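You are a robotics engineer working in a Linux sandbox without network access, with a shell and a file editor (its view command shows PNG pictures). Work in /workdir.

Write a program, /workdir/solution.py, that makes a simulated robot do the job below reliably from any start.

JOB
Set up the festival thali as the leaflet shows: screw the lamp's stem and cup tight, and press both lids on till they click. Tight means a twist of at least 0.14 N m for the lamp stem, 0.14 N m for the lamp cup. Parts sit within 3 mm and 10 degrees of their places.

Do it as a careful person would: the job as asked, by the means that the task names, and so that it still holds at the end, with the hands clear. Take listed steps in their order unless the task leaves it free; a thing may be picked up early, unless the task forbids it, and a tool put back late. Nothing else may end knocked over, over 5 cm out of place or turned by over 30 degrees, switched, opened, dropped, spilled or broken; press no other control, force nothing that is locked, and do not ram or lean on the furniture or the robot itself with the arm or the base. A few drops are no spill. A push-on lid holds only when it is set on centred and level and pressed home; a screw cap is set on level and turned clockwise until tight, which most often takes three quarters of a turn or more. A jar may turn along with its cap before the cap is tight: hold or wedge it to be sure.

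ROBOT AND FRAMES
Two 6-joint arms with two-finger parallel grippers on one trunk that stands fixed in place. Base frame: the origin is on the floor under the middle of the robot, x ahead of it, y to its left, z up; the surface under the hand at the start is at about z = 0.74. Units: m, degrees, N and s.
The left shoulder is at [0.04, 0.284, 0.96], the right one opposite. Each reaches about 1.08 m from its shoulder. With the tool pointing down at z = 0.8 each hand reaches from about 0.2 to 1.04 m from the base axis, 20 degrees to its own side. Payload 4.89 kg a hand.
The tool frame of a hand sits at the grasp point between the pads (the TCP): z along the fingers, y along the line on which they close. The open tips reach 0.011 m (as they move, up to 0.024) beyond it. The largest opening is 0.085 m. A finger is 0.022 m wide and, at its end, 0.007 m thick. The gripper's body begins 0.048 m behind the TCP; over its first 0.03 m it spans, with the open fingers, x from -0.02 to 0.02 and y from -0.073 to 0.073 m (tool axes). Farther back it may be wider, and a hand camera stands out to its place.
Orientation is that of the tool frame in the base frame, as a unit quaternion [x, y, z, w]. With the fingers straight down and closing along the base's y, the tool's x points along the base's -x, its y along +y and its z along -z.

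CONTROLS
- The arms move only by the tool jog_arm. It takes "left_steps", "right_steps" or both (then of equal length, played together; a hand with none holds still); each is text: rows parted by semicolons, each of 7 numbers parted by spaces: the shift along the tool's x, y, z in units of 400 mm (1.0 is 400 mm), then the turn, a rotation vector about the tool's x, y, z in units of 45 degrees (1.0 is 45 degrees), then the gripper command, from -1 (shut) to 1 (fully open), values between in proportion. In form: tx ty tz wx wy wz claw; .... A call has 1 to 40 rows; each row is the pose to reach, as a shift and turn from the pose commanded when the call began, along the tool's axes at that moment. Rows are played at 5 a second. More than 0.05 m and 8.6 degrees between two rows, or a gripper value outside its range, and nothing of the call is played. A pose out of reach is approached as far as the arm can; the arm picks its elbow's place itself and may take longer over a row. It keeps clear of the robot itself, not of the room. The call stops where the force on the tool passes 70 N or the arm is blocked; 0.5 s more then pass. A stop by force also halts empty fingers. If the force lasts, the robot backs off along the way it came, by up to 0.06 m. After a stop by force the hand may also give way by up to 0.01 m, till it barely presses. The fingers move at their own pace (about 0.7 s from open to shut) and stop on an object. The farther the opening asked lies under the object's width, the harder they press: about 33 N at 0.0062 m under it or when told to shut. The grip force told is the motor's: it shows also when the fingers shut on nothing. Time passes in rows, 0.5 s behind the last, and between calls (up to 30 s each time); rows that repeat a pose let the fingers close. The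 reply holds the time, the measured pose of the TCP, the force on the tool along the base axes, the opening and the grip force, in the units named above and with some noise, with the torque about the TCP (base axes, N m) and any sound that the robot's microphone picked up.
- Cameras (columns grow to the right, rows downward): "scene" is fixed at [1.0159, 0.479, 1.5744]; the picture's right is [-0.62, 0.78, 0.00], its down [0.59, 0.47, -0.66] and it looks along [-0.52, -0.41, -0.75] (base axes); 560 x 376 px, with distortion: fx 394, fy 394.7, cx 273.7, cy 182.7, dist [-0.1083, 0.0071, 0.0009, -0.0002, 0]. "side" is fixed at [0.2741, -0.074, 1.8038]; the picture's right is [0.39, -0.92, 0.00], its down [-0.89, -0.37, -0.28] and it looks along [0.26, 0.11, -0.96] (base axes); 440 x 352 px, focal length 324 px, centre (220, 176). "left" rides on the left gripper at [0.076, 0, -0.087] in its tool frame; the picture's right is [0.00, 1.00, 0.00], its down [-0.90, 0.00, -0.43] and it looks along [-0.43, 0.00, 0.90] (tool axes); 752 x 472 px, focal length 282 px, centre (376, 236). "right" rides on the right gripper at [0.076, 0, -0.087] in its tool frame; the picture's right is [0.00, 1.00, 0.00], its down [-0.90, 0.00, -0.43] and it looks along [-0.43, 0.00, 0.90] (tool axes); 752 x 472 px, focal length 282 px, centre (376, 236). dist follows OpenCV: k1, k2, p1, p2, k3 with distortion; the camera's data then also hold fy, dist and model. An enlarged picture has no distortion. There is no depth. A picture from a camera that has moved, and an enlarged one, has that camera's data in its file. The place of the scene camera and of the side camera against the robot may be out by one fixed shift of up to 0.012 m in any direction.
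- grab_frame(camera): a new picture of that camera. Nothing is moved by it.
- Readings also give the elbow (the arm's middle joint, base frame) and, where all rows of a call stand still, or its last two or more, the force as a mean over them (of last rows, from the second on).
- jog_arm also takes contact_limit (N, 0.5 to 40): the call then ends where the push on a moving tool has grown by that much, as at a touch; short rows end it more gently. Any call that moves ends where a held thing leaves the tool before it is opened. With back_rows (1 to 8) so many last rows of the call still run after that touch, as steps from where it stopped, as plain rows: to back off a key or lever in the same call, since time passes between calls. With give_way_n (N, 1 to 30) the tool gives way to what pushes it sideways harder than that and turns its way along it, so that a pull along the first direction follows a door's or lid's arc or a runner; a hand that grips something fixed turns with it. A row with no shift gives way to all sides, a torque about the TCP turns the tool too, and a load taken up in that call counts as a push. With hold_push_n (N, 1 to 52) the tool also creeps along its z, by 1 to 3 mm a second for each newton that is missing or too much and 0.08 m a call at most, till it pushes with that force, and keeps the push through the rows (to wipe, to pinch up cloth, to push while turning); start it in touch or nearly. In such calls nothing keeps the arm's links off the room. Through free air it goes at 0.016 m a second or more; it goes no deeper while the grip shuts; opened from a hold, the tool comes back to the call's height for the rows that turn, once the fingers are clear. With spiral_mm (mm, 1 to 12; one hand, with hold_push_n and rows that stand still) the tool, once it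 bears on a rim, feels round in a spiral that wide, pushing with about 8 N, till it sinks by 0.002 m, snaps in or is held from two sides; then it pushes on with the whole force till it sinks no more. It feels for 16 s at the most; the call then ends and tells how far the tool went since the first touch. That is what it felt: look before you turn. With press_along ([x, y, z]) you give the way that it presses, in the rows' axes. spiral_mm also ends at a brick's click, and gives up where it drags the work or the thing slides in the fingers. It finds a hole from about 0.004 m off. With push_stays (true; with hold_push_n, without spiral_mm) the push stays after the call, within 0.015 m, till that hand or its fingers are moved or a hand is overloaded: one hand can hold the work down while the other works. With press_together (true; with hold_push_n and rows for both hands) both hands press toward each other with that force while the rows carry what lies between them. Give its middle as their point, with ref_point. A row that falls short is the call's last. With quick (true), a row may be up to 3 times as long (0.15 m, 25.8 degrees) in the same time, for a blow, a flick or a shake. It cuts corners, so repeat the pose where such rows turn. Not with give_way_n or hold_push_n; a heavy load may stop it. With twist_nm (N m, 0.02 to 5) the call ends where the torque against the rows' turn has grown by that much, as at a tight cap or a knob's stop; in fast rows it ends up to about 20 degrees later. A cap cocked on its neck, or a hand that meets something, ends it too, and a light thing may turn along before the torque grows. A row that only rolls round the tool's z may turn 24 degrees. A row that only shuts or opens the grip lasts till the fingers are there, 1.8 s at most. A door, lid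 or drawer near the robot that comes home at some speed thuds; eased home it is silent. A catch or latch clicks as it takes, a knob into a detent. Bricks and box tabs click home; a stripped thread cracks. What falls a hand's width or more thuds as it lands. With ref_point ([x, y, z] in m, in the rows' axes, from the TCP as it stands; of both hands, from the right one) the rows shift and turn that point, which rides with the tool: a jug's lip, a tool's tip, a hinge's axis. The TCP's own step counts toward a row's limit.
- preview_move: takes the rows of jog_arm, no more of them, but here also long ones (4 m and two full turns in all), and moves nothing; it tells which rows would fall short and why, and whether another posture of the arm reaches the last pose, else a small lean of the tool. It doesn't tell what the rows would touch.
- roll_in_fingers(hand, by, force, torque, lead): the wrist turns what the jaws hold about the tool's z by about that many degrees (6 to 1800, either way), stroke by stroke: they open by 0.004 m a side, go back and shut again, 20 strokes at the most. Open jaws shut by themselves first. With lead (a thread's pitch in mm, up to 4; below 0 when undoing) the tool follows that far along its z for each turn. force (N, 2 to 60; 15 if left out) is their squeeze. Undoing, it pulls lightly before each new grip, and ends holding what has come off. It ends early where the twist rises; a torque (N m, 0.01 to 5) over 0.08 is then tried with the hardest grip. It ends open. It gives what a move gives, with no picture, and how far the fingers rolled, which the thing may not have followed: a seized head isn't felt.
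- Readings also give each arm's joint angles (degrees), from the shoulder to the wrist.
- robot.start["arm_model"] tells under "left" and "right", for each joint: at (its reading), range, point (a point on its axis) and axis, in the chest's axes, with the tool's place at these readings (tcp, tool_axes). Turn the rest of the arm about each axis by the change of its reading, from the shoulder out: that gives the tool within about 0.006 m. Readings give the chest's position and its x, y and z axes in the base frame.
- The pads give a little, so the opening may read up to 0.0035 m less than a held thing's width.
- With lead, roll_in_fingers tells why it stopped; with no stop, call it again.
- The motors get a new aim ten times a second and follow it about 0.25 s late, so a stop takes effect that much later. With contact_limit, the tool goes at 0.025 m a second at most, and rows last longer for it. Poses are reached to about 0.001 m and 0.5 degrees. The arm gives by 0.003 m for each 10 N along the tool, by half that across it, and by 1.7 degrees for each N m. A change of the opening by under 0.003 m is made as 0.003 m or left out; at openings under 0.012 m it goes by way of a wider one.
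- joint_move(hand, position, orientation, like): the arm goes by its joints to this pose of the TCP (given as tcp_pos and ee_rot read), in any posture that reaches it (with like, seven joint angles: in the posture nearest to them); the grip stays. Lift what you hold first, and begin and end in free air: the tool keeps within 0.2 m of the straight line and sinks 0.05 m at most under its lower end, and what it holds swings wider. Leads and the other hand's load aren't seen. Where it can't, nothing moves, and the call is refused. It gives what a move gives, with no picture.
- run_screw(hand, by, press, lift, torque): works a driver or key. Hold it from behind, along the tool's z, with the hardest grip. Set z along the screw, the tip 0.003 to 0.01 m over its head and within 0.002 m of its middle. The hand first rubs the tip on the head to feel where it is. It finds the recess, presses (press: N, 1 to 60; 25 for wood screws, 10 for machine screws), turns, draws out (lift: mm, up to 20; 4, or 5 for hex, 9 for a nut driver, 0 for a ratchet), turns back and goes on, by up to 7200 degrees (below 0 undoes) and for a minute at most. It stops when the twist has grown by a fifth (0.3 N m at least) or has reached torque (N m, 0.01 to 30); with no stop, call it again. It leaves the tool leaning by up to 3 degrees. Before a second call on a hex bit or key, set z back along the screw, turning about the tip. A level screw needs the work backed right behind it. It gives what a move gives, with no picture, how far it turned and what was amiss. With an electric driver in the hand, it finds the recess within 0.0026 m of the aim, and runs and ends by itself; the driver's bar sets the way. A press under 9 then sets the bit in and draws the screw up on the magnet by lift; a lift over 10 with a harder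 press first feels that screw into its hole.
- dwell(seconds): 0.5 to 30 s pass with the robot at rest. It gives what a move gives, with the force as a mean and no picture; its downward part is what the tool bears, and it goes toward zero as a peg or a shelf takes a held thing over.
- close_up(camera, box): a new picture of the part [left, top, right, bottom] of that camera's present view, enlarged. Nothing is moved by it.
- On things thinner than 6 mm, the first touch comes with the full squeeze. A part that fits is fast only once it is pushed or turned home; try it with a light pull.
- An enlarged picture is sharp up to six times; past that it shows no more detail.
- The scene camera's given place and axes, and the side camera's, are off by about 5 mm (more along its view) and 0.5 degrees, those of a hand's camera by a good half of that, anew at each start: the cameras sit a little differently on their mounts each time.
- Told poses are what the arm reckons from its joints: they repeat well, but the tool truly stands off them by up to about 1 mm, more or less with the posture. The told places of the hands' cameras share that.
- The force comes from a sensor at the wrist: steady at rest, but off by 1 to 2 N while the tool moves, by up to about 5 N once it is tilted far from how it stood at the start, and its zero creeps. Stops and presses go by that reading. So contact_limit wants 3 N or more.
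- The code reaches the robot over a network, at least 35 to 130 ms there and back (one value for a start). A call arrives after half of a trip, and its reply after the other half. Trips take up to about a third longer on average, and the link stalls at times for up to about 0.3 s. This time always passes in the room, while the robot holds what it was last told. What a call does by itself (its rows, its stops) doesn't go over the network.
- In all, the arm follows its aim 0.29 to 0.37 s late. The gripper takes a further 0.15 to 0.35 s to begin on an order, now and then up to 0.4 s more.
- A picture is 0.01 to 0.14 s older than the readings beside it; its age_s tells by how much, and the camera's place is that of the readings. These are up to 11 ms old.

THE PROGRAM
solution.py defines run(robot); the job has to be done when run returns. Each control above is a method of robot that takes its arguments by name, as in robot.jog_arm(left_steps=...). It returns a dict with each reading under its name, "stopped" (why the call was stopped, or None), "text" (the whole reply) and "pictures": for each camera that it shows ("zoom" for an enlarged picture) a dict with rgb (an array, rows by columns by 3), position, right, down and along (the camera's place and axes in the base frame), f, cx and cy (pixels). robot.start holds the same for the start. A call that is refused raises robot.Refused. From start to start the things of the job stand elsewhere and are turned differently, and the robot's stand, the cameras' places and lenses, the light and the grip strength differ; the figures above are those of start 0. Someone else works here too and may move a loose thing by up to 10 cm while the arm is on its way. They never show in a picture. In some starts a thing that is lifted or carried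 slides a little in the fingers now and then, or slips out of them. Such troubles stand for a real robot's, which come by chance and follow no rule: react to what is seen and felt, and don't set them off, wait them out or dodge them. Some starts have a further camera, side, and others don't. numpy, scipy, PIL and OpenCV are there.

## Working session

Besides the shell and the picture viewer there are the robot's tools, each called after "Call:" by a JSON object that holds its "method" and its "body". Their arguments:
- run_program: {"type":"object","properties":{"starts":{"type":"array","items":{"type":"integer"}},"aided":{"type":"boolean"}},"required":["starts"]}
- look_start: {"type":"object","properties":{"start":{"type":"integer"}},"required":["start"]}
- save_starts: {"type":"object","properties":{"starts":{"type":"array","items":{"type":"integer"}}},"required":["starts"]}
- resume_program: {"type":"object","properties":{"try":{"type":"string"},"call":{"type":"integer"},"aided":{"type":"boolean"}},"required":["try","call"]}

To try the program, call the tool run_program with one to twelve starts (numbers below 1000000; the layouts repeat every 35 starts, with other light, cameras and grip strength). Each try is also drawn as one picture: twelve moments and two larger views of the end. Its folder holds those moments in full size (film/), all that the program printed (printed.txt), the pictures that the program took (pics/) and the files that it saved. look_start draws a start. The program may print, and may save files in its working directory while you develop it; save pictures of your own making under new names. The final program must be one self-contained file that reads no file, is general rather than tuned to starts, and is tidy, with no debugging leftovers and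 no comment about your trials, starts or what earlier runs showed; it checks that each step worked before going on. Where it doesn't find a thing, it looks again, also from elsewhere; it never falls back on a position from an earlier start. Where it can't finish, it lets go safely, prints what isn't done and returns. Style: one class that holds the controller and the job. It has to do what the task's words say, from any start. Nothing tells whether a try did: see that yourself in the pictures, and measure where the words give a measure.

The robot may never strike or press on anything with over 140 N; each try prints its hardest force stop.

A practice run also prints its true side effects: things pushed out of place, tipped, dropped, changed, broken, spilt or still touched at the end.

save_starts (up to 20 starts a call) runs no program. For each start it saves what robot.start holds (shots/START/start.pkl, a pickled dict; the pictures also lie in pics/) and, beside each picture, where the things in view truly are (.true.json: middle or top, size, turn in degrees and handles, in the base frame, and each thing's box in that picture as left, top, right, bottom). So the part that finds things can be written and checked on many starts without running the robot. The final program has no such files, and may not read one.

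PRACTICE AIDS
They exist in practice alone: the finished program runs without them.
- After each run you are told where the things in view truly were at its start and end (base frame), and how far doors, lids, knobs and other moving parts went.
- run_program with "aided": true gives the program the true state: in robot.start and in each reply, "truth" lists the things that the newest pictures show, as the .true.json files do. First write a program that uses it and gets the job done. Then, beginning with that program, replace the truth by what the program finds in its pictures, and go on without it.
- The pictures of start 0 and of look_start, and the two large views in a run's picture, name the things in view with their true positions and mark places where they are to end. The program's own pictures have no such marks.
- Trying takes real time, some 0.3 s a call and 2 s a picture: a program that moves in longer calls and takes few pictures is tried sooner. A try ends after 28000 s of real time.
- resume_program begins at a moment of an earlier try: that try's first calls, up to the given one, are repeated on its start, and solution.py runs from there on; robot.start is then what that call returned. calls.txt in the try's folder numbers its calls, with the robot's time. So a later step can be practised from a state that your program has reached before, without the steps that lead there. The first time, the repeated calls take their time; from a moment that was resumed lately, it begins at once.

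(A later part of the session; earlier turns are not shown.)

Call:
{"method": "run_program", "body": {"starts": [36,42,50,56,63,67,44,52], "aided": true}}

```text
start 36: the program ran to its end; ended at 2041 s after 1035 calls; force stops 0; side effects: none; picture: runs/036_start36/film.png
truly, at the start (base frame, m): tea light middle [0.344, -0.167, 0.748], turned -53.0 degrees; powder pot middle [0.56, -0.386, 0.765], turned -46.0 degrees; rice pot middle [0.704, 0.245, 0.76], turned -150.0 degrees; copper urn middle [0.654, -0.241, 0.778], turned 77.0 degrees; leaf crown middle [0.442, 0.242, 0.771], turned -91.0 degrees; model coconut middle [0.529, -0.489, 0.766], turned 17.0 degrees; hand bell middle [0.494, -0.215, 0.787], turned 46.0 degrees; sweet bowl middle [0.553, 0.376, 0.759], turned 105.0 degrees; laddoo sweet middle [0.683, -0.391, 0.767], turned 159.0 degrees; lamp stem middle [0.53, 0.245, 0.764], turned 13.0 degrees; lamp cup middle [0.391, 0.395, 0.75], turned -114.0 degrees; powder pot lid middle [0.679, 0.315, 0.762], turned 87.0 degrees; rice pot lid middle [0.465, -0.384, 0.762], turned -61.0 degrees; thali plate middle [0.535, -0.03, 0.757], turned -90.0 degrees; green project board middle [0.525, -0.03, 0.744], turned -90.0 degrees; thali leaflet middle [0.852, -0.098, 0.873], turned -86.0 degrees
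truly, at the end (base frame, m): tea light middle [0.445, -0.028, 0.826], turned -30.0 degrees; powder pot middle [0.489, 0.045, 0.77], turned 42.0 degrees; rice pot middle [0.488, -0.103, 0.77], turned 78.0 degrees; copper urn middle [0.617, -0.03, 0.783], turned 83.0 degrees; leaf crown middle [0.617, -0.032, 0.826], turned -91.0 degrees; model coconut middle [0.617, -0.029, 0.841], turned 55.0 degrees; hand bell middle [0.575, 0.045, 0.792], turned 70.0 degrees; sweet bowl middle [0.573, -0.105, 0.765], turned -30.0 degrees; laddoo sweet middle [0.573, -0.105, 0.777], turned -87.0 degrees; lamp stem middle [0.445, -0.028, 0.784], turned -177.0 degrees; lamp cup middle [0.445, -0.028, 0.816], turned 130.0 degrees; powder pot lid middle [0.489, 0.045, 0.793], turned 66.0 degrees; rice pot lid middle [0.488, -0.103, 0.793], turned -42.0 degrees
[114] stem: it slipped out of the fingers
[120] stem: it is not where it was
[374] bowl: it slipped out of the fingers
[413] rice pot: it slipped out of the fingers
[486] powder pot: it slipped out of the fingers
[584] laddoo: it slipped out of the fingers
[617] laddoo: the jaws do not feel it
[715] rice lid: it slipped out of the fingers
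[780] powder lid: it slipped out of the fingers
[848] bell: it slipped out of the fingers
[890] urn: it slipped out of the fingers
[933] tea light: it slipped out of the fingers
[1035] The thali is set up.

start 42: the program ran to its end; ended at 1942 s after 979 calls; force stops 0; side effects: none; picture: runs/036_start42/film.png
truly, at the start (base frame, m): tea light middle [0.649, -0.186, 0.757], turned -24.0 degrees; powder pot middle [0.565, -0.185, 0.765], turned -99.0 degrees; rice pot middle [0.445, 0.344, 0.76], turned 166.0 degrees; copper urn middle [0.77, -0.215, 0.778], turned -45.0 degrees; leaf crown middle [0.602, 0.508, 0.762], turned 20.0 degrees; model coconut middle [0.658, -0.272, 0.775], turned -54.0 degrees; hand bell middle [0.685, -0.344, 0.787], turned 19.0 degrees; sweet bowl middle [0.757, 0.327, 0.76], turned 172.0 degrees; laddoo sweet middle [0.77, -0.433, 0.758], turned 150.0 degrees; lamp stem middle [0.462, 0.434, 0.758], turned 152.0 degrees; lamp cup middle [0.529, 0.289, 0.758], turned -105.0 degrees; powder pot lid middle [0.447, 0.096, 0.758], turned -117.0 degrees; rice pot lid middle [0.453, -0.222, 0.759], turned -165.0 degrees; thali plate middle [0.635, 0.02, 0.757], turned -90.0 degrees; green project board middle [0.625, 0.02, 0.744], turned -90.0 degrees
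truly, at the end (base frame, m): tea light middle [0.649, -0.186, 0.757], turned -24.0 degrees; powder pot middle [0.591, 0.095, 0.77], turned 69.0 degrees; rice pot middle [0.59, -0.054, 0.77], turned -176.0 degrees; copper urn middle [0.77, -0.215, 0.778], turned -45.0 degrees; leaf crown middle [0.602, 0.508, 0.762], turned 20.0 degrees; model coconut middle [0.658, -0.272, 0.775], turned -54.0 degrees; hand bell middle [0.685, -0.344, 0.787], turned 19.0 degrees; sweet bowl middle [0.677, -0.054, 0.765], turned 136.0 degrees; laddoo sweet middle [0.676, -0.053, 0.777], turned 166.0 degrees; lamp stem middle [0.548, 0.021, 0.784], turned -43.0 degrees; lamp cup middle [0.548, 0.021, 0.816], turned 102.0 degrees; powder pot lid middle [0.531, 0.083, 0.767], turned -42.0 degrees; rice pot lid middle [0.59, -0.054, 0.793], turned -138.0 degrees
[201] cup: it slipped out of the fingers
[323] bowl: it slipped out of the fingers
[365] rice pot: it slipped out of the fingers
[427] powder pot: it slipped out of the fingers
[553] laddoo: it slipped out of the fingers
[629] powder lid: it slipped out of the fingers
[633] powder lid: it is not where it was
[664] powder lid: it is not where it was
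[850] powder lid: it is not found
[912] powder lid: no grip is clear
[923] powder lid: no grip is clear
[929] powder lid: it is not where it was
[976] powder lid: the jaws do not feel it
[978] Giving up: 8 attempts failed
[979] Not done: powder lid, bell, urn, tea light, crown, coconut.

start 50: the program ran to its end; ended at 2192 s after 1138 calls; force stops 0; side effects: none; picture: runs/036_start50/film.png
truly, at the start (base frame, m): tea light middle [0.812, -0.329, 0.757], turned 79.0 degrees; powder pot middle [0.695, -0.234, 0.765], turned -69.0 degrees; rice pot middle [0.786, 0.294, 0.765], turned 2.0 degrees; copper urn middle [0.67, -0.161, 0.778], turned -174.0 degrees; leaf crown middle [0.868, 0.421, 0.771], turned 49.0 degrees; model coconut middle [0.552, -0.043, 0.766], turned 23.0 degrees; hand bell middle [0.61, -0.295, 0.787], turned -135.0 degrees; sweet bowl middle [0.714, 0.475, 0.759], turned 153.0 degrees; laddoo sweet middle [0.726, -0.328, 0.767], turned 52.0 degrees; lamp stem middle [0.869, 0.336, 0.764], turned 17.0 degrees; lamp cup middle [0.577, 0.301, 0.758], turned 140.0 degrees; powder pot lid middle [0.568, 0.441, 0.762], turned -23.0 degrees; rice pot lid middle [0.566, -0.216, 0.762], turned -178.0 degrees; thali plate middle [0.735, 0.07, 0.757], turned -90.0 degrees; green project board middle [0.725, 0.07, 0.744], turned -90.0 degrees
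truly, at the end (base frame, m): tea light middle [0.625, 0.024, 0.767], turned 102.0 degrees; powder pot middle [0.691, 0.144, 0.77], turned 130.0 degrees; rice pot middle [0.689, -0.004, 0.77], turned -16.0 degrees; copper urn middle [0.82, 0.069, 0.783], turned 126.0 degrees; leaf crown middle [0.868, 0.421, 0.771], turned 49.0 degrees; model coconut middle [0.552, -0.043, 0.766], turned 23.0 degrees; hand bell middle [0.777, 0.144, 0.792], turned 115.0 degrees; sweet bowl middle [0.776, -0.005, 0.765], turned 43.0 degrees; laddoo sweet middle [0.774, -0.007, 0.777], turned 57.0 degrees; lamp stem middle [0.647, 0.07, 0.784], turned 142.0 degrees; lamp cup middle [0.647, 0.07, 0.816], turned 165.0 degrees; powder pot lid middle [0.691, 0.144, 0.793], turned -92.0 degrees; rice pot lid middle [0.689, -0.004, 0.793], turned -150.0 degrees
[195] cup: it slipped out of the fingers
[312] bowl: it slipped out of the fingers
[414] powder pot: it slipped out of the fingers
[420] powder pot: it is not where it was
[598] powder lid: it slipped out of the fingers
[692] bell: it slipped out of the fingers
[698] bell: it is not where it was
[777] bell: it has slid in the fingers
[848] urn: it slipped out of the fingers
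[950] tea light: it slipped out of the fingers
[962] laddoo: it is not home
[995] laddoo: the jaws do not feel it
[1023] laddoo: the jaws do not feel it
[1050] laddoo: the jaws do not feel it
[1078] laddoo: the jaws do not feel it
[1106] laddoo: the jaws do not feel it
[1135] laddoo: the jaws do not feel it
[1137] Giving up: 8 attempts failed
[1138] Not done: laddoo, tea light, crown, coconut.

start 56: the program ran to its end; ended at 2913 s after 1520 calls; force stops 0; side effects: none; picture: runs/036_start56/film.png
truly, at the start (base frame, m): tea light middle [0.52, -0.074, 0.757], turned 26.0 degrees; powder pot middle [0.673, -0.23, 0.765], turned -67.0 degrees; rice pot middle [0.793, 0.31, 0.765], turned -45.0 degrees; copper urn middle [0.747, -0.264, 0.778], turned 164.0 degrees; leaf crown middle [0.7, 0.376, 0.771], turned 150.0 degrees; model coconut middle [0.825, -0.134, 0.775], turned -99.0 degrees; hand bell middle [0.748, -0.12, 0.787], turned -133.0 degrees; sweet bowl middle [0.75, 0.492, 0.76], turned 58.0 degrees; laddoo sweet middle [0.584, -0.349, 0.758], turned -6.0 degrees; lamp stem middle [0.586, 0.394, 0.764], turned -113.0 degrees; lamp cup middle [0.718, 0.601, 0.75], turned 68.0 degrees; powder pot lid middle [0.825, 0.469, 0.762], turned -96.0 degrees; rice pot lid middle [0.651, -0.144, 0.762], turned -160.0 degrees; thali plate middle [0.685, 0.12, 0.757], turned -90.0 degrees; green project board middle [0.675, 0.12, 0.744], turned -90.0 degrees
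truly, at the end (base frame, m): tea light middle [0.6, 0.121, 0.826], turned -127.0 degrees; powder pot middle [0.643, 0.195, 0.77], turned 112.0 degrees; rice pot middle [0.643, 0.046, 0.77], turned -64.0 degrees; copper urn middle [0.772, 0.121, 0.783], turned 176.0 degrees; leaf crown middle [0.77, 0.123, 0.826], turned 120.0 degrees; model coconut middle [0.765, 0.113, 0.843], turned -145.0 degrees; hand bell middle [0.728, 0.195, 0.792], turned -146.0 degrees; sweet bowl middle [0.729, 0.045, 0.765], turned 36.0 degrees; laddoo sweet middle [0.727, 0.045, 0.777], turned -5.0 degrees; lamp stem middle [0.599, 0.12, 0.784], turned 44.0 degrees; lamp cup middle [0.599, 0.12, 0.816], turned 124.0 degrees; powder pot lid middle [0.643, 0.195, 0.793], turned 129.0 degrees; rice pot lid middle [0.643, 0.046, 0.793], turned 46.0 degrees
[120] stem: it slipped out of the fingers
[235] cup: it slipped out of the fingers
[239] cup: it is not where it was
[405] rice pot: it slipped out of the fingers
[494] powder pot: it slipped out of the fingers
[525] powder pot: it slipped out of the fingers
[602] laddoo: it slipped out of the fingers
[666] rice lid: it slipped out of the fingers
[672] rice lid: it is not where it was
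[839] rice lid: it does not stay upright
[1032] powder lid: it slipped out of the fingers
[1103] bell: it slipped out of the fingers
[1146] urn: it slipped out of the fingers
[1188] tea light: it slipped out of the fingers
[1192] tea light: it is not where it was
[1306] crown: it slipped out of the fingers
[1371] coconut: it slipped out of the fingers
[1397] coconut: the jaws do not feel it
[1416] coconut: the jaws do not feel it
[1437] coconut: the jaws do not feel it
[1453] coconut: the fingers met something
[1475] coconut: the jaws do not feel it
[1496] coconut: the jaws do not feel it
[1517] coconut: the jaws do not feel it
[1519] Giving up: 8 attempts failed
[1520] Not done: coconut.

start 63: the program ran to its end; ended at 1371 s after 665 calls; force stops 0; side effects: none; picture: runs/036_start63/film.png
truly, at the start (base frame, m): tea light middle [0.395, -0.11, 0.748], turned -117.0 degrees; powder pot middle [0.676, -0.391, 0.756], turned 99.0 degrees; rice pot middle [0.679, 0.283, 0.765], turned -41.0 degrees; copper urn middle [0.813, -0.196, 0.769], turned -85.0 degrees; leaf crown middle [0.758, 0.403, 0.761], turned -67.0 degrees; model coconut middle [0.686, -0.275, 0.775], turned -176.0 degrees; hand bell middle [0.391, -0.188, 0.782], turned -90.0 degrees; sweet bowl middle [0.409, 0.421, 0.759], turned -83.0 degrees; laddoo sweet middle [0.452, -0.257, 0.767], turned 163.0 degrees; lamp stem middle [0.596, 0.31, 0.764], turned 72.0 degrees; lamp cup middle [0.404, 0.264, 0.754], turned -167.0 degrees; powder pot lid middle [0.654, 0.408, 0.762], turned 146.0 degrees; rice pot lid middle [0.609, -0.387, 0.753], turned 1.0 degrees; thali plate middle [0.585, 0.07, 0.757], turned -90.0 degrees; thali leaflet middle [0.882, 0.096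, 0.873], turned -94.0 degrees; green project board middle [0.575, 0.07, 0.744], turned -90.0 degrees
truly, at the end (base frame, m): tea light middle [0.395, -0.11, 0.748], turned -117.0 degrees; powder pot middle [0.486, 0.031, 0.77], turned 134.0 degrees; rice pot middle [0.539, -0.003, 0.77], turned -75.0 degrees; copper urn middle [0.813, -0.196, 0.769], turned -85.0 degrees; leaf crown middle [0.758, 0.403, 0.761], turned -67.0 degrees; model coconut middle [0.686, -0.275, 0.775], turned -176.0 degrees; hand bell middle [0.39, -0.188, 0.782], turned -90.0 degrees; sweet bowl middle [0.626, -0.003, 0.765], turned 154.0 degrees; laddoo sweet middle [0.452, -0.257, 0.767], turned 163.0 degrees; lamp stem middle [0.498, 0.073, 0.784], turned 110.0 degrees; lamp cup middle [0.498, 0.073, 0.816], turned -146.0 degrees; powder pot lid middle [0.654, 0.408, 0.762], turned 146.0 degrees; rice pot lid middle [0.609, -0.387, 0.753], turned 1.0 degrees
[117] stem: it slipped out of the fingers
[236] cup: it slipped out of the fingers
[374] bowl: it slipped out of the fingers
[442] rice pot: it slipped out of the fingers
[547] powder pot: it slipped out of the fingers
[591] powder pot: no grip is clear
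[603] powder pot: no grip is clear
[615] powder pot: no grip is clear
[627] powder pot: no grip is clear
[639] powder pot: no grip is clear
[652] powder pot: no grip is clear
[664] powder pot: no grip is clear
[664] Giving up: 8 attempts failed
[665] Not done: powder pot, laddoo, rice lid, powder lid, bell, urn, tea light, crown, coconut.

start 67: the program ran to its end; ended at 2449 s after 1174 calls; force stops 0; side effects: none; picture: runs/036_start67/film.png
truly, at the start (base frame, m): tea light middle [0.654, -0.415, 0.748], turned 111.0 degrees; powder pot middle [0.57, -0.191, 0.765], turned -32.0 degrees; rice pot middle [0.831, 0.265, 0.765], turned 78.0 degrees; copper urn middle [0.725, -0.122, 0.778], turned -30.0 degrees; leaf crown middle [0.767, 0.443, 0.771], turned 124.0 degrees; model coconut middle [0.787, -0.263, 0.775], turned 9.0 degrees; hand bell middle [0.489, -0.226, 0.782], turned 44.0 degrees; sweet bowl middle [0.625, 0.264, 0.76], turned -67.0 degrees; laddoo sweet middle [0.595, -0.273, 0.767], turned 19.0 degrees; lamp stem middle [0.795, 0.352, 0.764], turned 98.0 degrees; lamp cup middle [0.507, 0.397, 0.755], turned -47.0 degrees; powder pot lid middle [0.516, 0.273, 0.762], turned -117.0 degrees; rice pot lid middle [0.68, -0.319, 0.762], turned 56.0 degrees; thali plate middle [0.685, 0.07, 0.757], turned -90.0 degrees; green project board middle [0.675, 0.07, 0.744], turned -90.0 degrees
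truly, at the end (base frame, m): tea light middle [0.599, 0.07, 0.826], turned 140.0 degrees; powder pot middle [0.641, 0.144, 0.77], turned 93.0 degrees; rice pot middle [0.641, -0.004, 0.77], turned 56.0 degrees; copper urn middle [0.77, 0.07, 0.783], turned 131.0 degrees; leaf crown middle [0.772, 0.072, 0.826], turned 53.0 degrees; model coconut middle [0.77, 0.07, 0.841], turned 107.0 degrees; hand bell middle [0.728, 0.145, 0.792], turned 66.0 degrees; sweet bowl middle [0.726, -0.005, 0.765], turned -113.0 degrees; laddoo sweet middle [0.727, -0.006, 0.777], turned 47.0 degrees; lamp stem middle [0.598, 0.071, 0.784], turned -18.0 degrees; lamp cup middle [0.598, 0.071, 0.816], turned 20.0 degrees; powder pot lid middle [0.641, 0.144, 0.793], turned -136.0 degrees; rice pot lid middle [0.641, -0.004, 0.793], turned 14.0 degrees
[112] stem: it slipped out of the fingers
[118] stem: it is not where it was
[303] cup: it slipped out of the fingers
[408] bowl: it slipped out of the fingers
[475] rice pot: it slipped out of the fingers
[553] powder pot: it slipped out of the fingers
[662] rice lid: it slipped out of the fingers
[732] powder lid: it slipped out of the fingers
[819] urn: it has moved
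[847] urn: it slipped out of the fingers
[986] crown: it slipped out of the fingers
[1050] coconut: it slipped out of the fingers
[1054] coconut: it is not where it was
[1174] The thali is set up.

start 44: the program ran to its end; ended at 2218 s after 1092 calls; force stops 0; side effects: none; picture: runs/036_start44/film.png
truly, at the start (base frame, m): tea light middle [0.674, -0.445, 0.753], turned -25.0 degrees; powder pot middle [0.509, -0.303, 0.765], turned 66.0 degrees; rice pot middle [0.774, 0.223, 0.765], turned -55.0 degrees; copper urn middle [0.536, -0.396, 0.778], turned -42.0 degrees; leaf crown middle [0.73, 0.34, 0.771], turned 118.0 degrees; model coconut middle [0.552, -0.236, 0.775], turned -25.0 degrees; hand bell middle [0.623, -0.224, 0.787], turned -4.0 degrees; sweet bowl middle [0.47, 0.366, 0.76], turned -97.0 degrees; laddoo sweet middle [0.835, -0.32, 0.758], turned -90.0 degrees; lamp stem middle [0.539, 0.393, 0.755], turned -159.0 degrees; lamp cup middle [0.598, 0.177, 0.758], turned -177.0 degrees; powder pot lid middle [0.533, 0.281, 0.762], turned 8.0 degrees; rice pot lid middle [0.529, -0.51, 0.753], turned 167.0 degrees; thali plate middle [0.635, -0.03, 0.757], turned -90.0 degrees; green project board middle [0.625, -0.03, 0.744], turned -90.0 degrees; thali leaflet middle [0.946, -0.033, 0.873], turned -95.0 degrees
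truly, at the end (base frame, m): tea light middle [0.548, -0.03, 0.826], turned -177.0 degrees; powder pot middle [0.592, 0.045, 0.77], turned 82.0 degrees; rice pot middle [0.591, -0.104, 0.77], turned 172.0 degrees; copper urn middle [0.721, -0.029, 0.783], turned -37.0 degrees; leaf crown middle [0.719, -0.027, 0.826], turned 127.0 degrees; model coconut middle [0.721, -0.03, 0.841], turned 3.0 degrees; hand bell middle [0.678, 0.045, 0.792], turned 26.0 degrees; sweet bowl middle [0.677, -0.104, 0.765], turned -123.0 degrees; laddoo sweet middle [0.677, -0.104, 0.777], turned -100.0 degrees; lamp stem middle [0.549, -0.029, 0.784], turned 62.0 degrees; lamp cup middle [0.549, -0.029, 0.816], turned 166.0 degrees; powder pot lid middle [0.592, 0.045, 0.793], turned -16.0 degrees; rice pot lid middle [0.591, -0.104, 0.793], turned -138.0 degrees
[190] cup: it slipped out of the fingers
[331] rice pot: it slipped out of the fingers
[529] laddoo: it slipped out of the fingers
[625] rice lid: it slipped out of the fingers
[733] bell: it slipped out of the fingers
[778] urn: it slipped out of the fingers
[824] tea light: it slipped out of the fingers
[828] tea light: it is not where it was
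[866] tea light: it has moved
[880] tea light: it has moved
[893] tea light: it has moved
[906] tea light: it has moved
[975] crown: it slipped out of the fingers
[1072] coconut: it slipped out of the fingers
[1092] The thali is set up.

start 52: the program ran to its end; ended at 2222 s after 1105 calls; force stops 0; side effects: none; picture: runs/036_start52/film.png
truly, at the start (base frame, m): tea light middle [0.524, -0.294, 0.757], turned -76.0 degrees; powder pot middle [0.572, -0.388, 0.756], turned -65.0 degrees; rice pot middle [0.849, 0.363, 0.761], turned -89.0 degrees; copper urn middle [0.659, -0.141, 0.778], turned 120.0 degrees; leaf crown middle [0.782, 0.271, 0.771], turned -17.0 degrees; model coconut middle [0.706, -0.313, 0.775], turned -13.0 degrees; hand bell middle [0.79, -0.32, 0.787], turned 45.0 degrees; sweet bowl middle [0.66, 0.312, 0.76], turned -108.0 degrees; laddoo sweet middle [0.627, -0.285, 0.767], turned 163.0 degrees; lamp stem middle [0.582, 0.315, 0.764], turned -139.0 degrees; lamp cup middle [0.609, 0.529, 0.75], turned 10.0 degrees; powder pot lid middle [0.52, 0.483, 0.758], turned 52.0 degrees; rice pot lid middle [0.784, -0.149, 0.762], turned -42.0 degrees; thali plate middle [0.685, 0.07, 0.757], turned -90.0 degrees; green project board middle [0.675, 0.07, 0.744], turned -90.0 degrees; thali leaflet middle [0.994, 0.127, 0.873], turned -91.0 degrees
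truly, at the end (base frame, m): tea light middle [0.598, 0.07, 0.826], turned 95.0 degrees; powder pot middle [0.642, 0.144, 0.77], turned -19.0 degrees; rice pot middle [0.641, -0.004, 0.77], turned -126.0 degrees; copper urn middle [0.77, 0.07, 0.783], turned -138.0 degrees; leaf crown middle [0.773, 0.07, 0.826], turned -21.0 degrees; model coconut middle [0.771, 0.071, 0.841], turned 27.0 degrees; hand bell middle [0.727, 0.144, 0.792], turned 74.0 degrees; sweet bowl middle [0.726, -0.005, 0.765], turned -57.0 degrees; laddoo sweet middle [0.726, -0.005, 0.777], turned -173.0 degrees; lamp stem middle [0.598, 0.07, 0.784], turned 57.0 degrees; lamp cup middle [0.598, 0.07, 0.816], turned -8.0 degrees; powder pot lid middle [0.642, 0.144, 0.793], turned 111.0 degrees; rice pot lid middle [0.641, -0.004, 0.793], turned -80.0 degrees
[127] stem: it slipped out of the fingers
[308] bowl: it slipped out of the fingers
[402] rice pot: it slipped out of the fingers
[503] powder pot: it slipped out of the fingers
[547] laddoo: it slipped out of the fingers
[579] rice lid: it slipped out of the fingers
[611] rice lid: it slipped out of the fingers
[685] powder lid: it slipped out of the fingers
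[751] bell: it slipped out of the fingers
[786] urn: it slipped out of the fingers
[792] urn: it is not where it was
[905] tea light: it slipped out of the fingers
[924] tea light: it has moved
[975] tea light: it slipped out of the fingers
[1083] coconut: it slipped out of the fingers
[1105] The thali is set up.
```

```bash
cd /workdir; grep -c INJECT runs/036_start*/log.txt; n=$(grep -n "INJECT powder lid" runs/036_start42/log.txt | cut -d: -f1); tail -n +$n runs/036_start42/log.txt | grep -v "rec .* UNSURE\|survey\|    rec [^p]\|rec powder pot" | cut -c1-165 | head -120
```

```text
runs/036_start36/log.txt:11
runs/036_start42/log.txt:6
runs/036_start44/log.txt:9
runs/036_start50/log.txt:7
runs/036_start52/log.txt:12
runs/036_start56/log.txt:12
runs/036_start63/log.txt:5
runs/036_start67/log.txt:10
 626 1262  123 INJECT powder lid [-80.6  75.3  53.8]
 629 1267  123 PRINT powder lid: it slipped out of the fingers
 629 1267  123 let_go_safely left
 629 1267  123 find_fallen left powder lid
 629 1267  123 inspect left powder lid
 633 1274  125     fol powder lid v162 e0.11 p0.44 ev-0.59 UNSURE 6 [556.6  93.6 786.9] tilt 7 err [25.6 10.6 19.9] true tilt 128
 633 1274  125 PRINT powder lid: it is not where it was
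 633 1274  125 let_go_safely left
 633 1274  125 find_fallen left powder lid
 647 1286  132 search_plate right powder lid
 651 1301  133     plate [633.7  20.7 754.3] yaw 0.02 tilt 0.00 s0.69
 651 1301  134     rec powder lid v175 e0.44 p1.26 ev-0.05 sure 6 [593.7  94.7 773.1] tilt 162 err [62.7 11.7  6.1] true tilt 128
 651 1301  134     fol powder lid v175 e0.27 p0.32 ev-0.23 UNSURE 3 [591.2  95.3 790.9] tilt 0 err [60.2 12.3 23.9] true tilt 128
 651 1301  212     rec powder lid v175 e0.47 p1.07 ev0.32 sure 6 [678.   94.4 752.4] tilt 158 err [147.   11.4 -14.6] true tilt 128
 651 1301  213     rec powder lid v175 e0.46 p1.09 ev0.29 sure 6 [678.1  94.2 752.7] tilt 157 err [147.1  11.2 -14.3] true tilt 128
 651 1301  223     rec powder lid v175 e0.46 p1.09 ev0.30 sure 6 [678.1  94.5 752.3] tilt 158 err [147.1  11.5 -14.7] true tilt 128
 651 1301  224     rec powder lid v175 e0.47 p1.10 ev0.33 sure 6 [678.   94.5 752.4] tilt 158 err [147.   11.5 -14.6] true tilt 128
 651 1301  231     rec powder lid v175 e0.52 p0.60 ev0.33 sure 4 [718.9  21.2 764. ] tilt 0 err [187.9 -61.8  -3. ] true tilt 128
 651 1301  232     rec powder lid v175 e0.51 p0.59 ev0.32 sure 4 [718.8  21.1 764. ] tilt 0 err [187.8 -61.9  -3. ] true tilt 128
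 651 1301  248     rec powder lid v175 e0.44 p1.20 ev-0.06 sure 6 [593.8  95.  773.2] tilt 162 err [62.8 12.   6.2] true tilt 128
 651 1301  248     fol powder lid v175 e0.27 p0.32 ev-0.23 UNSURE 3 [591.2  95.3 790.9] tilt 0 err [60.2 12.3 23.9] true tilt 128
 659 1344  254     rec powder lid v179 e0.48 p1.08 ev0.44 sure 4 [676.4  95.2 760.2] tilt 0 err [145.4  12.2  -6.8] true tilt 128
 660 1351  255 inspect left powder lid
 664 1360  256     fol powder lid v181 e0.41 p1.01 ev0.34 UNSURE 3 [675.8  95.3 762.4] tilt 0 err [144.8  12.3  -4.6] true tilt 128
 664 1360  256 PRINT powder lid: it is not where it was
 664 1360  256 let_go_safely left
 664 1360  256 find_fallen left powder lid
 678 1371  261 search_plate right powder lid
 682 1384  261     plate [633.6  20.6 754.3] yaw 0.02 tilt 0.00 s0.70
 682 1384  263     fol powder lid v194 e0.26 p0.46 ev-0.19 UNSURE 3 [591.1  95.7 790.2] tilt 0 err [60.1 12.7 23.2] true tilt 128
 682 1384  296     rec powder lid v194 e0.48 p1.18 ev0.03 sure 6 [591.9  95.  772.2] tilt 176 err [60.9 12.   5.2] true tilt 128
 682 1384  297     rec powder lid v194 e0.52 p0.75 ev-0.01 sure 6 [587.5  94.6 769. ] tilt 156 err [56.5 11.6  2. ] true tilt 128
 682 1384  338     rec powder lid v194 e0.49 p1.19 ev0.40 sure 6 [677.9  94.5 752.7] tilt 157 err [146.9  11.5 -14.3] true tilt 128
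 682 1384  339     rec powder lid v194 e0.49 p1.17 ev0.39 sure 6 [678.1  94.2 752.8] tilt 156 err [147.1  11.2 -14.2] true tilt 128
 682 1384  349     rec powder lid v194 e0.47 p1.14 ev0.33 sure 6 [677.8  94.6 752.6] tilt 157 err [146.8  11.6 -14.4] true tilt 128
 682 1384  350     rec powder lid v194 e0.48 p1.16 ev0.37 sure 6 [677.9  94.4 752.7] tilt 157 err [146.9  11.4 -14.3] true tilt 128
 682 1384  351     rec powder lid v194 e0.47 p1.17 ev0.35 sure 6 [678.1  94.3 752.8] tilt 156 err [147.1  11.3 -14.2] true tilt 128
 682 1384  373     rec powder lid v194 e0.44 p1.19 ev-0.06 sure 6 [593.5  94.6 773.2] tilt 162 err [62.5 11.6  6.2] true tilt 128
 682 1384  373     fol powder lid v194 e0.26 p0.46 ev-0.19 UNSURE 3 [591.1  95.7 790.2] tilt 0 err [60.1 12.7 23.2] true tilt 128
 694 1435  380     rec powder lid v200 e0.46 p1.07 ev0.39 sure 4 [719.6  20.5 759.8] tilt 0 err [188.6 -62.5  -7.2] true tilt 128
 698 1443  380     rec powder lid v202 e0.61 p0.77 ev0.27 sure 6 [531.5  82.5 766.4] tilt 128 err [ 0.5 -0.5 -0.6] true tilt 128
 698 1443  381     rec powder lid v202 e0.61 p0.76 ev0.38 sure 6 [531.6  82.6 766.1] tilt 128 err [ 0.6 -0.4 -0.9] true tilt 128
 770 1520  393 search_namesakes right powder lid
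 813 1571  402 search_plate right powder lid
 817 1582  402     plate [633.4  20.6 754.4] yaw 0.02 tilt 0.00 s0.72
 817 1582  403     rec powder lid v285 e0.45 p1.28 ev-0.02 sure 6 [593.2  94.8 773.5] tilt 162 err [62.2 11.8  6.5] true tilt 128
 817 1582  403     fol powder lid v285 e0.29 p0.39 ev-0.16 UNSURE 3 [590.9  95.5 790.6] tilt 0 err [59.9 12.5 23.6] true tilt 128
 817 1582  430     rec powder lid v285 e0.44 p1.26 ev-0.05 sure 6 [593.3  95.  773.1] tilt 163 err [62.3 12.   6.1] true tilt 128
 817 1582  466     rec powder lid v285 e0.48 p1.17 ev0.36 sure 6 [677.6  94.4 753.1] tilt 156 err [146.6  11.4 -13.9] true tilt 128
 817 1582  468     rec powder lid v285 e0.46 p1.15 ev0.33 sure 6 [677.6  94.4 753. ] tilt 156 err [146.6  11.4 -14. ] true tilt 128
 817 1582  476     rec powder lid v285 e0.51 p0.61 ev0.32 sure 4 [718.4  21.  764.2] tilt 0 err [187.4 -62.   -2.8] true tilt 128
 817 1582  478     rec powder lid v285 e0.47 p1.15 ev0.34 sure 6 [677.5  94.5 753. ] tilt 156 err [146.5  11.5 -14. ] true tilt 128
 817 1582  479     rec powder lid v285 e0.46 p1.15 ev0.32 sure 6 [677.5  94.4 753.1] tilt 156 err [146.5  11.4 -13.9] true tilt 128
 817 1582  485     rec powder lid v285 e0.51 p0.61 ev0.32 sure 4 [718.4  21.  764.2] tilt 0 err [187.4 -62.   -2.8] true tilt 128
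 817 1582  501     rec powder lid v285 e0.44 p1.26 ev-0.04 sure 6 [593.2  94.8 773.2] tilt 163 err [62.2 11.8  6.2] true tilt 128
 817 1582  501     fol powder lid v285 e0.29 p0.39 ev-0.16 UNSURE 3 [590.9  95.5 790.6] tilt 0 err [59.9 12.5 23.6] true tilt 128
 850 1656  512 PRINT powder lid: it is not found
 850 1656  512 let_go_safely right
 850 1656  512 find_fallen right powder lid
 877 1668  516 search_plate left powder lid
 881 1678  516     plate [633.2  20.  753.7] yaw -0.21 tilt 0.00 s0.39
 881 1678  518     rec powder lid v332 e0.49 p1.23 ev0.08 sure 6 [592.1  95.  772.5] tilt 174 err [61.1 12.   5.5] true tilt 128
 881 1678  518     fol powder lid v332 e0.29 p0.25 ev-0.20 UNSURE 3 [590.6  94.3 790.6] tilt 0 err [59.6 11.3 23.6] true tilt 128
 881 1678  550     rec powder lid v332 e0.56 p0.29 ev-0.06 sure 6 [587.6 101.3 762. ] tilt 147 err [56.6 18.3 -5. ] true tilt 128
 881 1678  626     rec powder lid v332 e0.50 p1.19 ev0.10 sure 6 [591.6  94.8 772.5] tilt 177 err [60.6 11.8  5.5] true tilt 128
 881 1678  626     fol powder lid v332 e0.29 p0.25 ev-0.20 UNSURE 3 [590.6  94.3 790.6] tilt 0 err [59.6 11.3 23.6] true tilt 128
 885 1714  631     rec powder lid v334 e0.46 p1.37 ev0.41 sure 6 [679.9  93.8 751.7] tilt 157 err [148.9  10.8 -15.3] true tilt 128
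 893 1729  634     rec powder lid v338 e0.43 p1.55 ev0.43 sure 6 [719.8  19.9 745.4] tilt 177 err [188.8 -63.1 -21.6] true tilt 128
 893 1729  634 inspect left powder lid
 897 1737  635     fol powder lid v340 e0.42 p1.53 ev0.59 sure 6 [719.4  19.3 743.9] tilt 177 err [188.4 -63.7 -23.1] true tilt 128
 897 1737  635 audit left
 901 1745  636     plate [633.6  20.2 753.7] yaw -0.16 tilt 0.00 s0.50
 901 1745  636     fol rice lid v342 e0.59 p1.42 ev0.88 sure 3 [590.4 -54.5 791.7] tilt 0 err [ 0.4 -0.5 -1.3] true tilt 0
 901 1745  637     fol laddoo v342 e0.67 p1.46 ev0.80 sure 3 [676.5 -53.4 778. ] tilt 0 err [ 0.5 -0.4  1. ] true tilt 0
 901 1745  637     fol powder pot v342 e0.57 p0.75 ev0.63 sure 6 [590.8  94.5 770. ] tilt 2 err [-0.2 -0.5 -0. ] true tilt 0
 901 1745  637     fol cup v342 e0.58 p1.09 ev1.02 sure 3 [548.   20.8 815.8] tilt 3 err [ 0.  -0.2 -0.2] true tilt 0
 901 1745  637 install left powder lid
 903 1750  637 inspect left powder lid
 907 1758  639     fol powder lid v345 e0.44 p1.54 ev0.68 sure 3 [719.4  19.2 743.5] tilt 177 err [188.4 -63.8 -23.5] true tilt 128
 907 1758  639   grip None
 907 1758  642   grip None
 907 1758  642   grip None
 908 1767  642 inspect right powder lid
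 912 1776  644     rec powder lid v347 e0.45 p1.26 ev0.31 sure 6 [720.4  20.3 745.1] tilt 168 err [189.4 -62.7 -21.9] true tilt 128
 912 1776  644   grip None
 912 1776  646   grip None
 912 1776  646   grip None
 912 1776  646 PRINT powder lid: no grip is clear
 912 1776  646 let_go_safely right
 912 1776  646 install right powder lid
 914 1784  646 inspect right powder lid
 918 1792  648     rec powder lid v350 e0.39 p1.56 ev0.34 sure 6 [720.1  19.4 744.2] tilt 174 err [189.1 -63.6 -22.8] true tilt 128
 918 1792  648   grip None
 918 1792  650   grip None
 918 1792  650   grip None
 919 1800  650 inspect left powder lid
 923 1808  652     rec powder lid v352 e0.47 p1.07 ev0.30 sure 6 [720.5  21.6 749.2] tilt 166 err [189.5 -61.4 -17.8] true tilt 128
 923 1808  652   grip None
 923 1808  654   grip None
 923 1808  654   grip None
 923 1808  654 PRINT powder lid: no grip is clear
 923 1808  654 let_go_safely left
 923 1808  654 install left powder lid
 925 1816  654 inspect left powder lid
 929 1824  656     fol powder lid v355 e0.40 p1.01 ev0.34 UNSURE 3 [719.7  21.9 750.2] tilt 166 err [188.7 -61.1 -16.8] true tilt 128
 929 1824  656 PRINT powder lid: it is not where it was
 929 1824  656 let_go_safely left
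 929 1824  656 install left powder lid
 947 1836  659 search_plate right powder lid
 951 1846  660     plate [633.5  20.8 754.1] yaw 0.03 tilt 0.00 s0.73
 951 1846  661     fol powder lid v372 e0.27 p0.44 ev-0.18 UNSURE 3 [591.   95.3 791.8] tilt 0 err [60.  12.3 24.8] true tilt 128
 951 1846  769     fol powder lid v372 e0.27 p0.44 ev-0.18 UNSURE 3 [591.   95.3 791.8] tilt 0 err [60.  12.3 24.8] true tilt 128
 955 1883  772     rec powder lid v374 e0.49 p0.76 ev0.51 sure 4 [675.1  97.2 767.1] tilt 0 err [144.1  14.2   0.1] true tilt 128
 955 1883  773     rec powder lid v374 e0.46 p1.19 ev0.33 sure 6 [676.7  96.7 749.6] tilt 162 err [145.7  13.7 -17.4] true tilt 128
 956 1889  773 inspect left powder lid
 960 1897  775     rec powder lid v376 e0.43 p1.58 ev0.44 sure 6 [677.2  94.2 745.1] tilt 175 err [146.2  11.2 -21.9] true tilt 128
 960 1897  775   grip None
 960 1897  777   grip None
 960 1897  777   grip None
 961 1906  777 inspect right powder lid
```

```bash
cd /workdir && n=$(grep -n "INJECT tea light" runs/036_start50/log.txt | cut -d: -f1); tail -n +$n runs/036_start50/log.txt | cut -c1-175 | head -62; echo ......; n=$(grep -n "INJECT coconut" runs/036_start56/log.txt | cut -d: -f1); tail -n +$n runs/036_start56/log.txt | cut -c1-175 | grep -v "fol [^c]\|plate \[" | head -40
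```

```text
 947 1837  332 INJECT tea light [-110.3  -48.    93.9]
 950 1842  332 PRINT tea light: it slipped out of the fingers
 950 1842  332 let_go_safely right
 950 1842  333 find_fallen right tea light
 950 1842  333 inspect right tea light
 954 1848  333     rec tea light v252 e0.88 p0.86 ev0.85 sure 6 [625.4  24.1 768.5] tilt 165 err [0.4 0.1 1.5] true tilt 16
 954 1848  334     rec tea light v252 e0.88 p0.85 ev0.95 sure 6 [625.4  24.1 768.5] tilt 165 err [0.4 0.1 1.5] true tilt 16
 954 1848  334 audit right
 958 1856  335     plate [733.5  69.9 755.9] yaw -0.03 tilt 0.00 s0.87
 958 1856  335     fol urn v254 e0.62 p1.20 ev1.47 sure 6 [820.   69.6 784.5] tilt 0 err [-0.   0.6  1.5] true tilt 0
 958 1856  335     fol bell v254 e0.55 p1.32 ev0.79 sure 6 [777.  144.9 794.3] tilt 2 err [0.  0.9 2.3] true tilt 0
 958 1856  335     fol powder lid v254 e0.62 p1.22 ev0.87 sure 3 [690.7 144.  794.6] tilt 0 err [-0.3  0.   1.6] true tilt 0
 958 1856  335     fol rice lid v254 e0.66 p1.35 ev1.02 sure 3 [689.9  -4.2 795.1] tilt 0 err [ 0.9 -0.2  2.1] true tilt 0
 958 1856  336     fol laddoo v254 e0.78 p1.17 ev0.85 sure 3 [774.7  -6.7 779.8] tilt 0 err [0.7 0.3 2.8] true tilt 0
 958 1856  336 confirm right laddoo
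 962 1865  337     plate [733.5  69.4 755.5] yaw -0.03 tilt 0.00 s0.82
 962 1865  337     rec laddoo v256 e0.78 p1.26 ev0.55 sure 6 [774.8  -7.3 778.6] tilt 29 err [ 0.8 -0.3  1.6] true tilt 0
 962 1865  338     rec laddoo v256 e0.80 p1.26 ev0.80 sure 4 [774.6  -7.3 779.1] tilt 0 err [ 0.6 -0.3  2.1] true tilt 0
 962 1865  338     fol laddoo v256 e0.80 p1.25 ev0.87 sure 3 [774.6  -7.3 779.1] tilt 0 err [ 0.6 -0.3  2.1] true tilt 0
 962 1865  338 PRINT laddoo: it is not home
 962 1865  338 let_go_safely right
 962 1865  338 find_fallen right laddoo
 962 1865  338 inspect right laddoo
 966 1872  338     rec laddoo v258 e0.72 p1.30 ev0.74 sure 4 [775.4  -6.9 776.6] tilt 0 err [ 1.4  0.1 -0.4] true tilt 0
 966 1872  339     rec laddoo v258 e0.85 p1.29 ev0.89 sure 4 [774.7  -7.4 779.2] tilt 0 err [ 0.7 -0.4  2.2] true tilt 0
 966 1872  339     fol laddoo v258 e0.86 p1.32 ev0.97 sure 3 [774.7  -7.4 779.2] tilt 0 err [ 0.7 -0.4  2.2] true tilt 0
 966 1872  339 audit right
 970 1880  340     plate [733.5  69.8 755.5] yaw -0.08 tilt 0.00 s0.80
 970 1880  341     fol urn v260 e0.64 p1.21 ev1.53 sure 6 [820.2  69.5 783.8] tilt 0 err [0.2 0.5 0.8] true tilt 0
 970 1880  341     fol bell v260 e0.47 p1.40 ev0.69 sure 6 [776.7 143.8 792.6] tilt 2 err [-0.3 -0.2  0.6] true tilt 0
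 970 1880  341     fol powder lid v260 e0.66 p1.19 ev0.89 sure 6 [690.7 144.1 794.1] tilt 1 err [-0.3  0.1  1.1] true tilt 0
 970 1880  341     fol rice lid v260 e0.66 p1.37 ev1.02 sure 3 [689.7  -4.3 794.5] tilt 0 err [ 0.7 -0.3  1.5] true tilt 0
 970 1880  341     fol cup v260 e0.72 p1.76 ev1.67 sure 6 [647.8  69.9 817. ] tilt 1 err [ 0.8 -0.1  1. ] true tilt 0
 970 1880  341 install right laddoo
 970 1880  341 survey right right
 972 1885  342 inspect right laddoo
 976 1893  342     rec laddoo v263 e0.88 p1.36 ev0.67 sure 6 [774.8  -7.1 778.5] tilt 25 err [ 0.8 -0.1  1.5] true tilt 0
 976 1893  343     rec laddoo v263 e0.86 p1.24 ev0.88 sure 4 [774.8  -7.1 778.9] tilt 0 err [ 0.8 -0.1  1.9] true tilt 0
 976 1893  343     fol laddoo v263 e0.87 p1.28 ev0.98 sure 3 [774.8  -7.1 778.9] tilt 0 err [ 0.8 -0.1  1.9] true tilt 0
 976 1893  343   grip None
 976 1893  348   grip lean 10 slope 0.00 w 34.0 open 39 twist 6 phi 10 rest 0
 981 1906  348     fol laddoo v264 e0.75 p1.59 ev0.92 sure 3 [774.7  -7.4 778.5] tilt 0 err [ 0.7 -0.4  1.5] true tilt 0
 982 1906  348     jog {'contact_limit': 5} [772.3  -7.9 804.5] F [0.5, 0.4, 0.7] w 0.0391 0.0 |  | 
 995 1928  348 PRINT laddoo: the jaws do not feel it
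 995 1928  348 let_go_safely right
 997 1931  348 install right laddoo
 997 1931  348 survey right right
 999 1935  349 inspect right laddoo
1003 1942  350     rec laddoo v267 e0.88 p1.21 ev0.63 sure 6 [774.8  -7.6 778.8] tilt 27 err [ 0.8 -0.6  1.8] true tilt 0
1003 1942  350     rec laddoo v267 e0.85 p1.20 ev0.85 sure 4 [774.6  -7.6 779.2] tilt 0 err [ 0.6 -0.6  2.2] true tilt 0
1003 1942  350     fol laddoo v267 e0.86 p1.24 ev0.96 sure 3 [774.6  -7.6 779.2] tilt 0 err [ 0.6 -0.6  2.2] true tilt 0
1003 1942  351   grip None
1003 1942  355   grip lean 10 slope 0.00 w 34.0 open 39 twist 99 phi 10 rest 0
1008 1957  355     fol laddoo v268 e0.83 p1.51 ev0.99 sure 3 [774.7  -7.8 778.1] tilt 0 err [ 0.7 -0.8  1.1] true tilt 0
1009 1957  355     jog {'contact_limit': 5} [774.2  -6.  805.3] F [1.0, 0.0, 0.1] w 0.0396 0.0 |  | 
1023 1980  355 PRINT laddoo: the jaws do not feel it
1023 1980  355 let_go_safely right
1025 1983  355 install right laddoo
1025 1983  355 survey right right
1027 1986  356 inspect right laddoo
1031 1995  356     rec laddoo v271 e0.74 p1.32 ev0.78 sure 4 [774.9  -7.6 777. ] tilt 0 err [ 0.9 -0.6  0. ] true tilt 0
1031 1995  357     rec laddoo v271 e0.86 p1.30 ev0.89 sure 4 [774.2  -7.5 779.1] tilt 0 err [ 0.2 -0.5  2.1] true tilt 0
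......
1368 2624  507 INJECT coconut [ 97.9  -0.3 113.2]
1371 2629  507 PRINT coconut: it slipped out of the fingers
1371 2629  507 let_go_safely left
1373 2632  507 find_fallen left coconut
1373 2632  507 inspect left coconut
1377 2638  507     rec coconut v387 e0.09 p-1.23 ev-0.32 UNSURE 4 [775.2  97.5 780.5] tilt 0 err [ 10.2 -16.5 -62.5] true tilt 47
1377 2638  508     rec coconut v387 e0.59 p1.78 ev0.63 sure 6 [765.8 113.2 842.3] tilt 47 err [ 0.8 -0.8 -0.7] true tilt 47
1377 2638  508 audit left
1381 2645  509     fol crown v389 e0.58 p0.60 ev0.39 sure 6 [772.3 120.4 824.2] tilt 1 err [ 1.3 -3.6 -1.8] true tilt 0
1381 2645  509 install left coconut
1381 2645  509 survey left left
1383 2650  510 inspect left coconut
1387 2657  510     rec coconut v392 e0.09 p-0.23 ev-0.13 UNSURE 4 [781.7 104.2 780.5] tilt 0 err [ 16.7  -9.8 -62.5] true tilt 47
1387 2657  511     rec coconut v392 e0.64 p1.78 ev0.71 sure 6 [765.9 113.6 842.9] tilt 47 err [ 0.9 -0.4 -0.1] true tilt 47
1387 2657  511     fol coconut v392 e0.42 p1.78 ev0.38 sure 6 [766.6 114.3 844. ] tilt 5 err [1.6 0.3 1. ] true tilt 47
1387 2657  511   grip None
1387 2657  512   grip lean 27 slope 0.00 w 5.9 open 24 twist -64 phi 20 rest 0
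1393 2670  512     fol coconut v393 e0.70 p1.66 ev0.80 sure 3 [765.7 113.8 842. ] tilt 47 err [ 0.7 -0.2 -1. ] true tilt 47
1394 2670  512     jog {'contact_limit': 5} [746.   94.5 878.5] F [0.7, 0.4, 0.3] w 0.0244 0.0 |  | 
1397 2677  512 PRINT coconut: the jaws do not feel it
1397 2677  512 let_go_safely left
1399 2680  513 install left coconut
1399 2680  513 survey left left
1401 2684  513 inspect left coconut
1405 2692  513     rec coconut v396 e0.13 p-1.25 ev-0.22 UNSURE 4 [780.3  99.2 780.5] tilt 0 err [ 14.3 -13.8 -61.5] true tilt 52
1405 2692  514     rec coconut v396 e0.63 p1.78 ev0.69 sure 6 [766.3 112.8 842.6] tilt 52 err [ 0.3 -0.2  0.6] true tilt 52
1405 2692  514     fol coconut v396 e0.50 p1.77 ev0.51 sure 6 [767.2 113.8 843. ] tilt 3 err [1.2 0.8 1. ] true tilt 52
1405 2692  514   grip None
1405 2692  516   grip lean 3 slope -0.04 w 6.0 open 24 twist 5 phi 0 rest 0
1410 2702  516     fol coconut v397 e0.43 p1.77 ev0.46 sure 3 [767.9 114.5 840.5] tilt 3 err [ 1.9  1.5 -1.5] true tilt 52
1411 2702  516     jog {'contact_limit': 5} [769.3 115.2 888.9] F [-0.9, 0.4, 0.8] w 0.0235 0.1 |  | 
1416 2711  516 PRINT coconut: the jaws do not feel it
1416 2711  516 let_go_safely left
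1418 2714  516 install left coconut
1418 2714  516 survey left right
1422 2724  517 inspect left coconut
1426 2733  517     rec coconut v400 e0.22 p-1.12 ev-0.21 UNSURE 4 [785.9  98.  780.6] tilt 0 err [ 19.9 -15.  -61.4] true tilt 52
1426 2733  518     rec coconut v400 e0.61 p1.79 ev0.65 sure 6 [766.  112.7 843.2] tilt 51 err [-0.  -0.3  1.2] true tilt 52
1426 2733  518     fol coconut v400 e0.47 p1.74 ev0.43 sure 6 [767.6 114.4 843. ] tilt 8 err [1.6 1.4 1. ] true tilt 52
1426 2733  518   grip None
```

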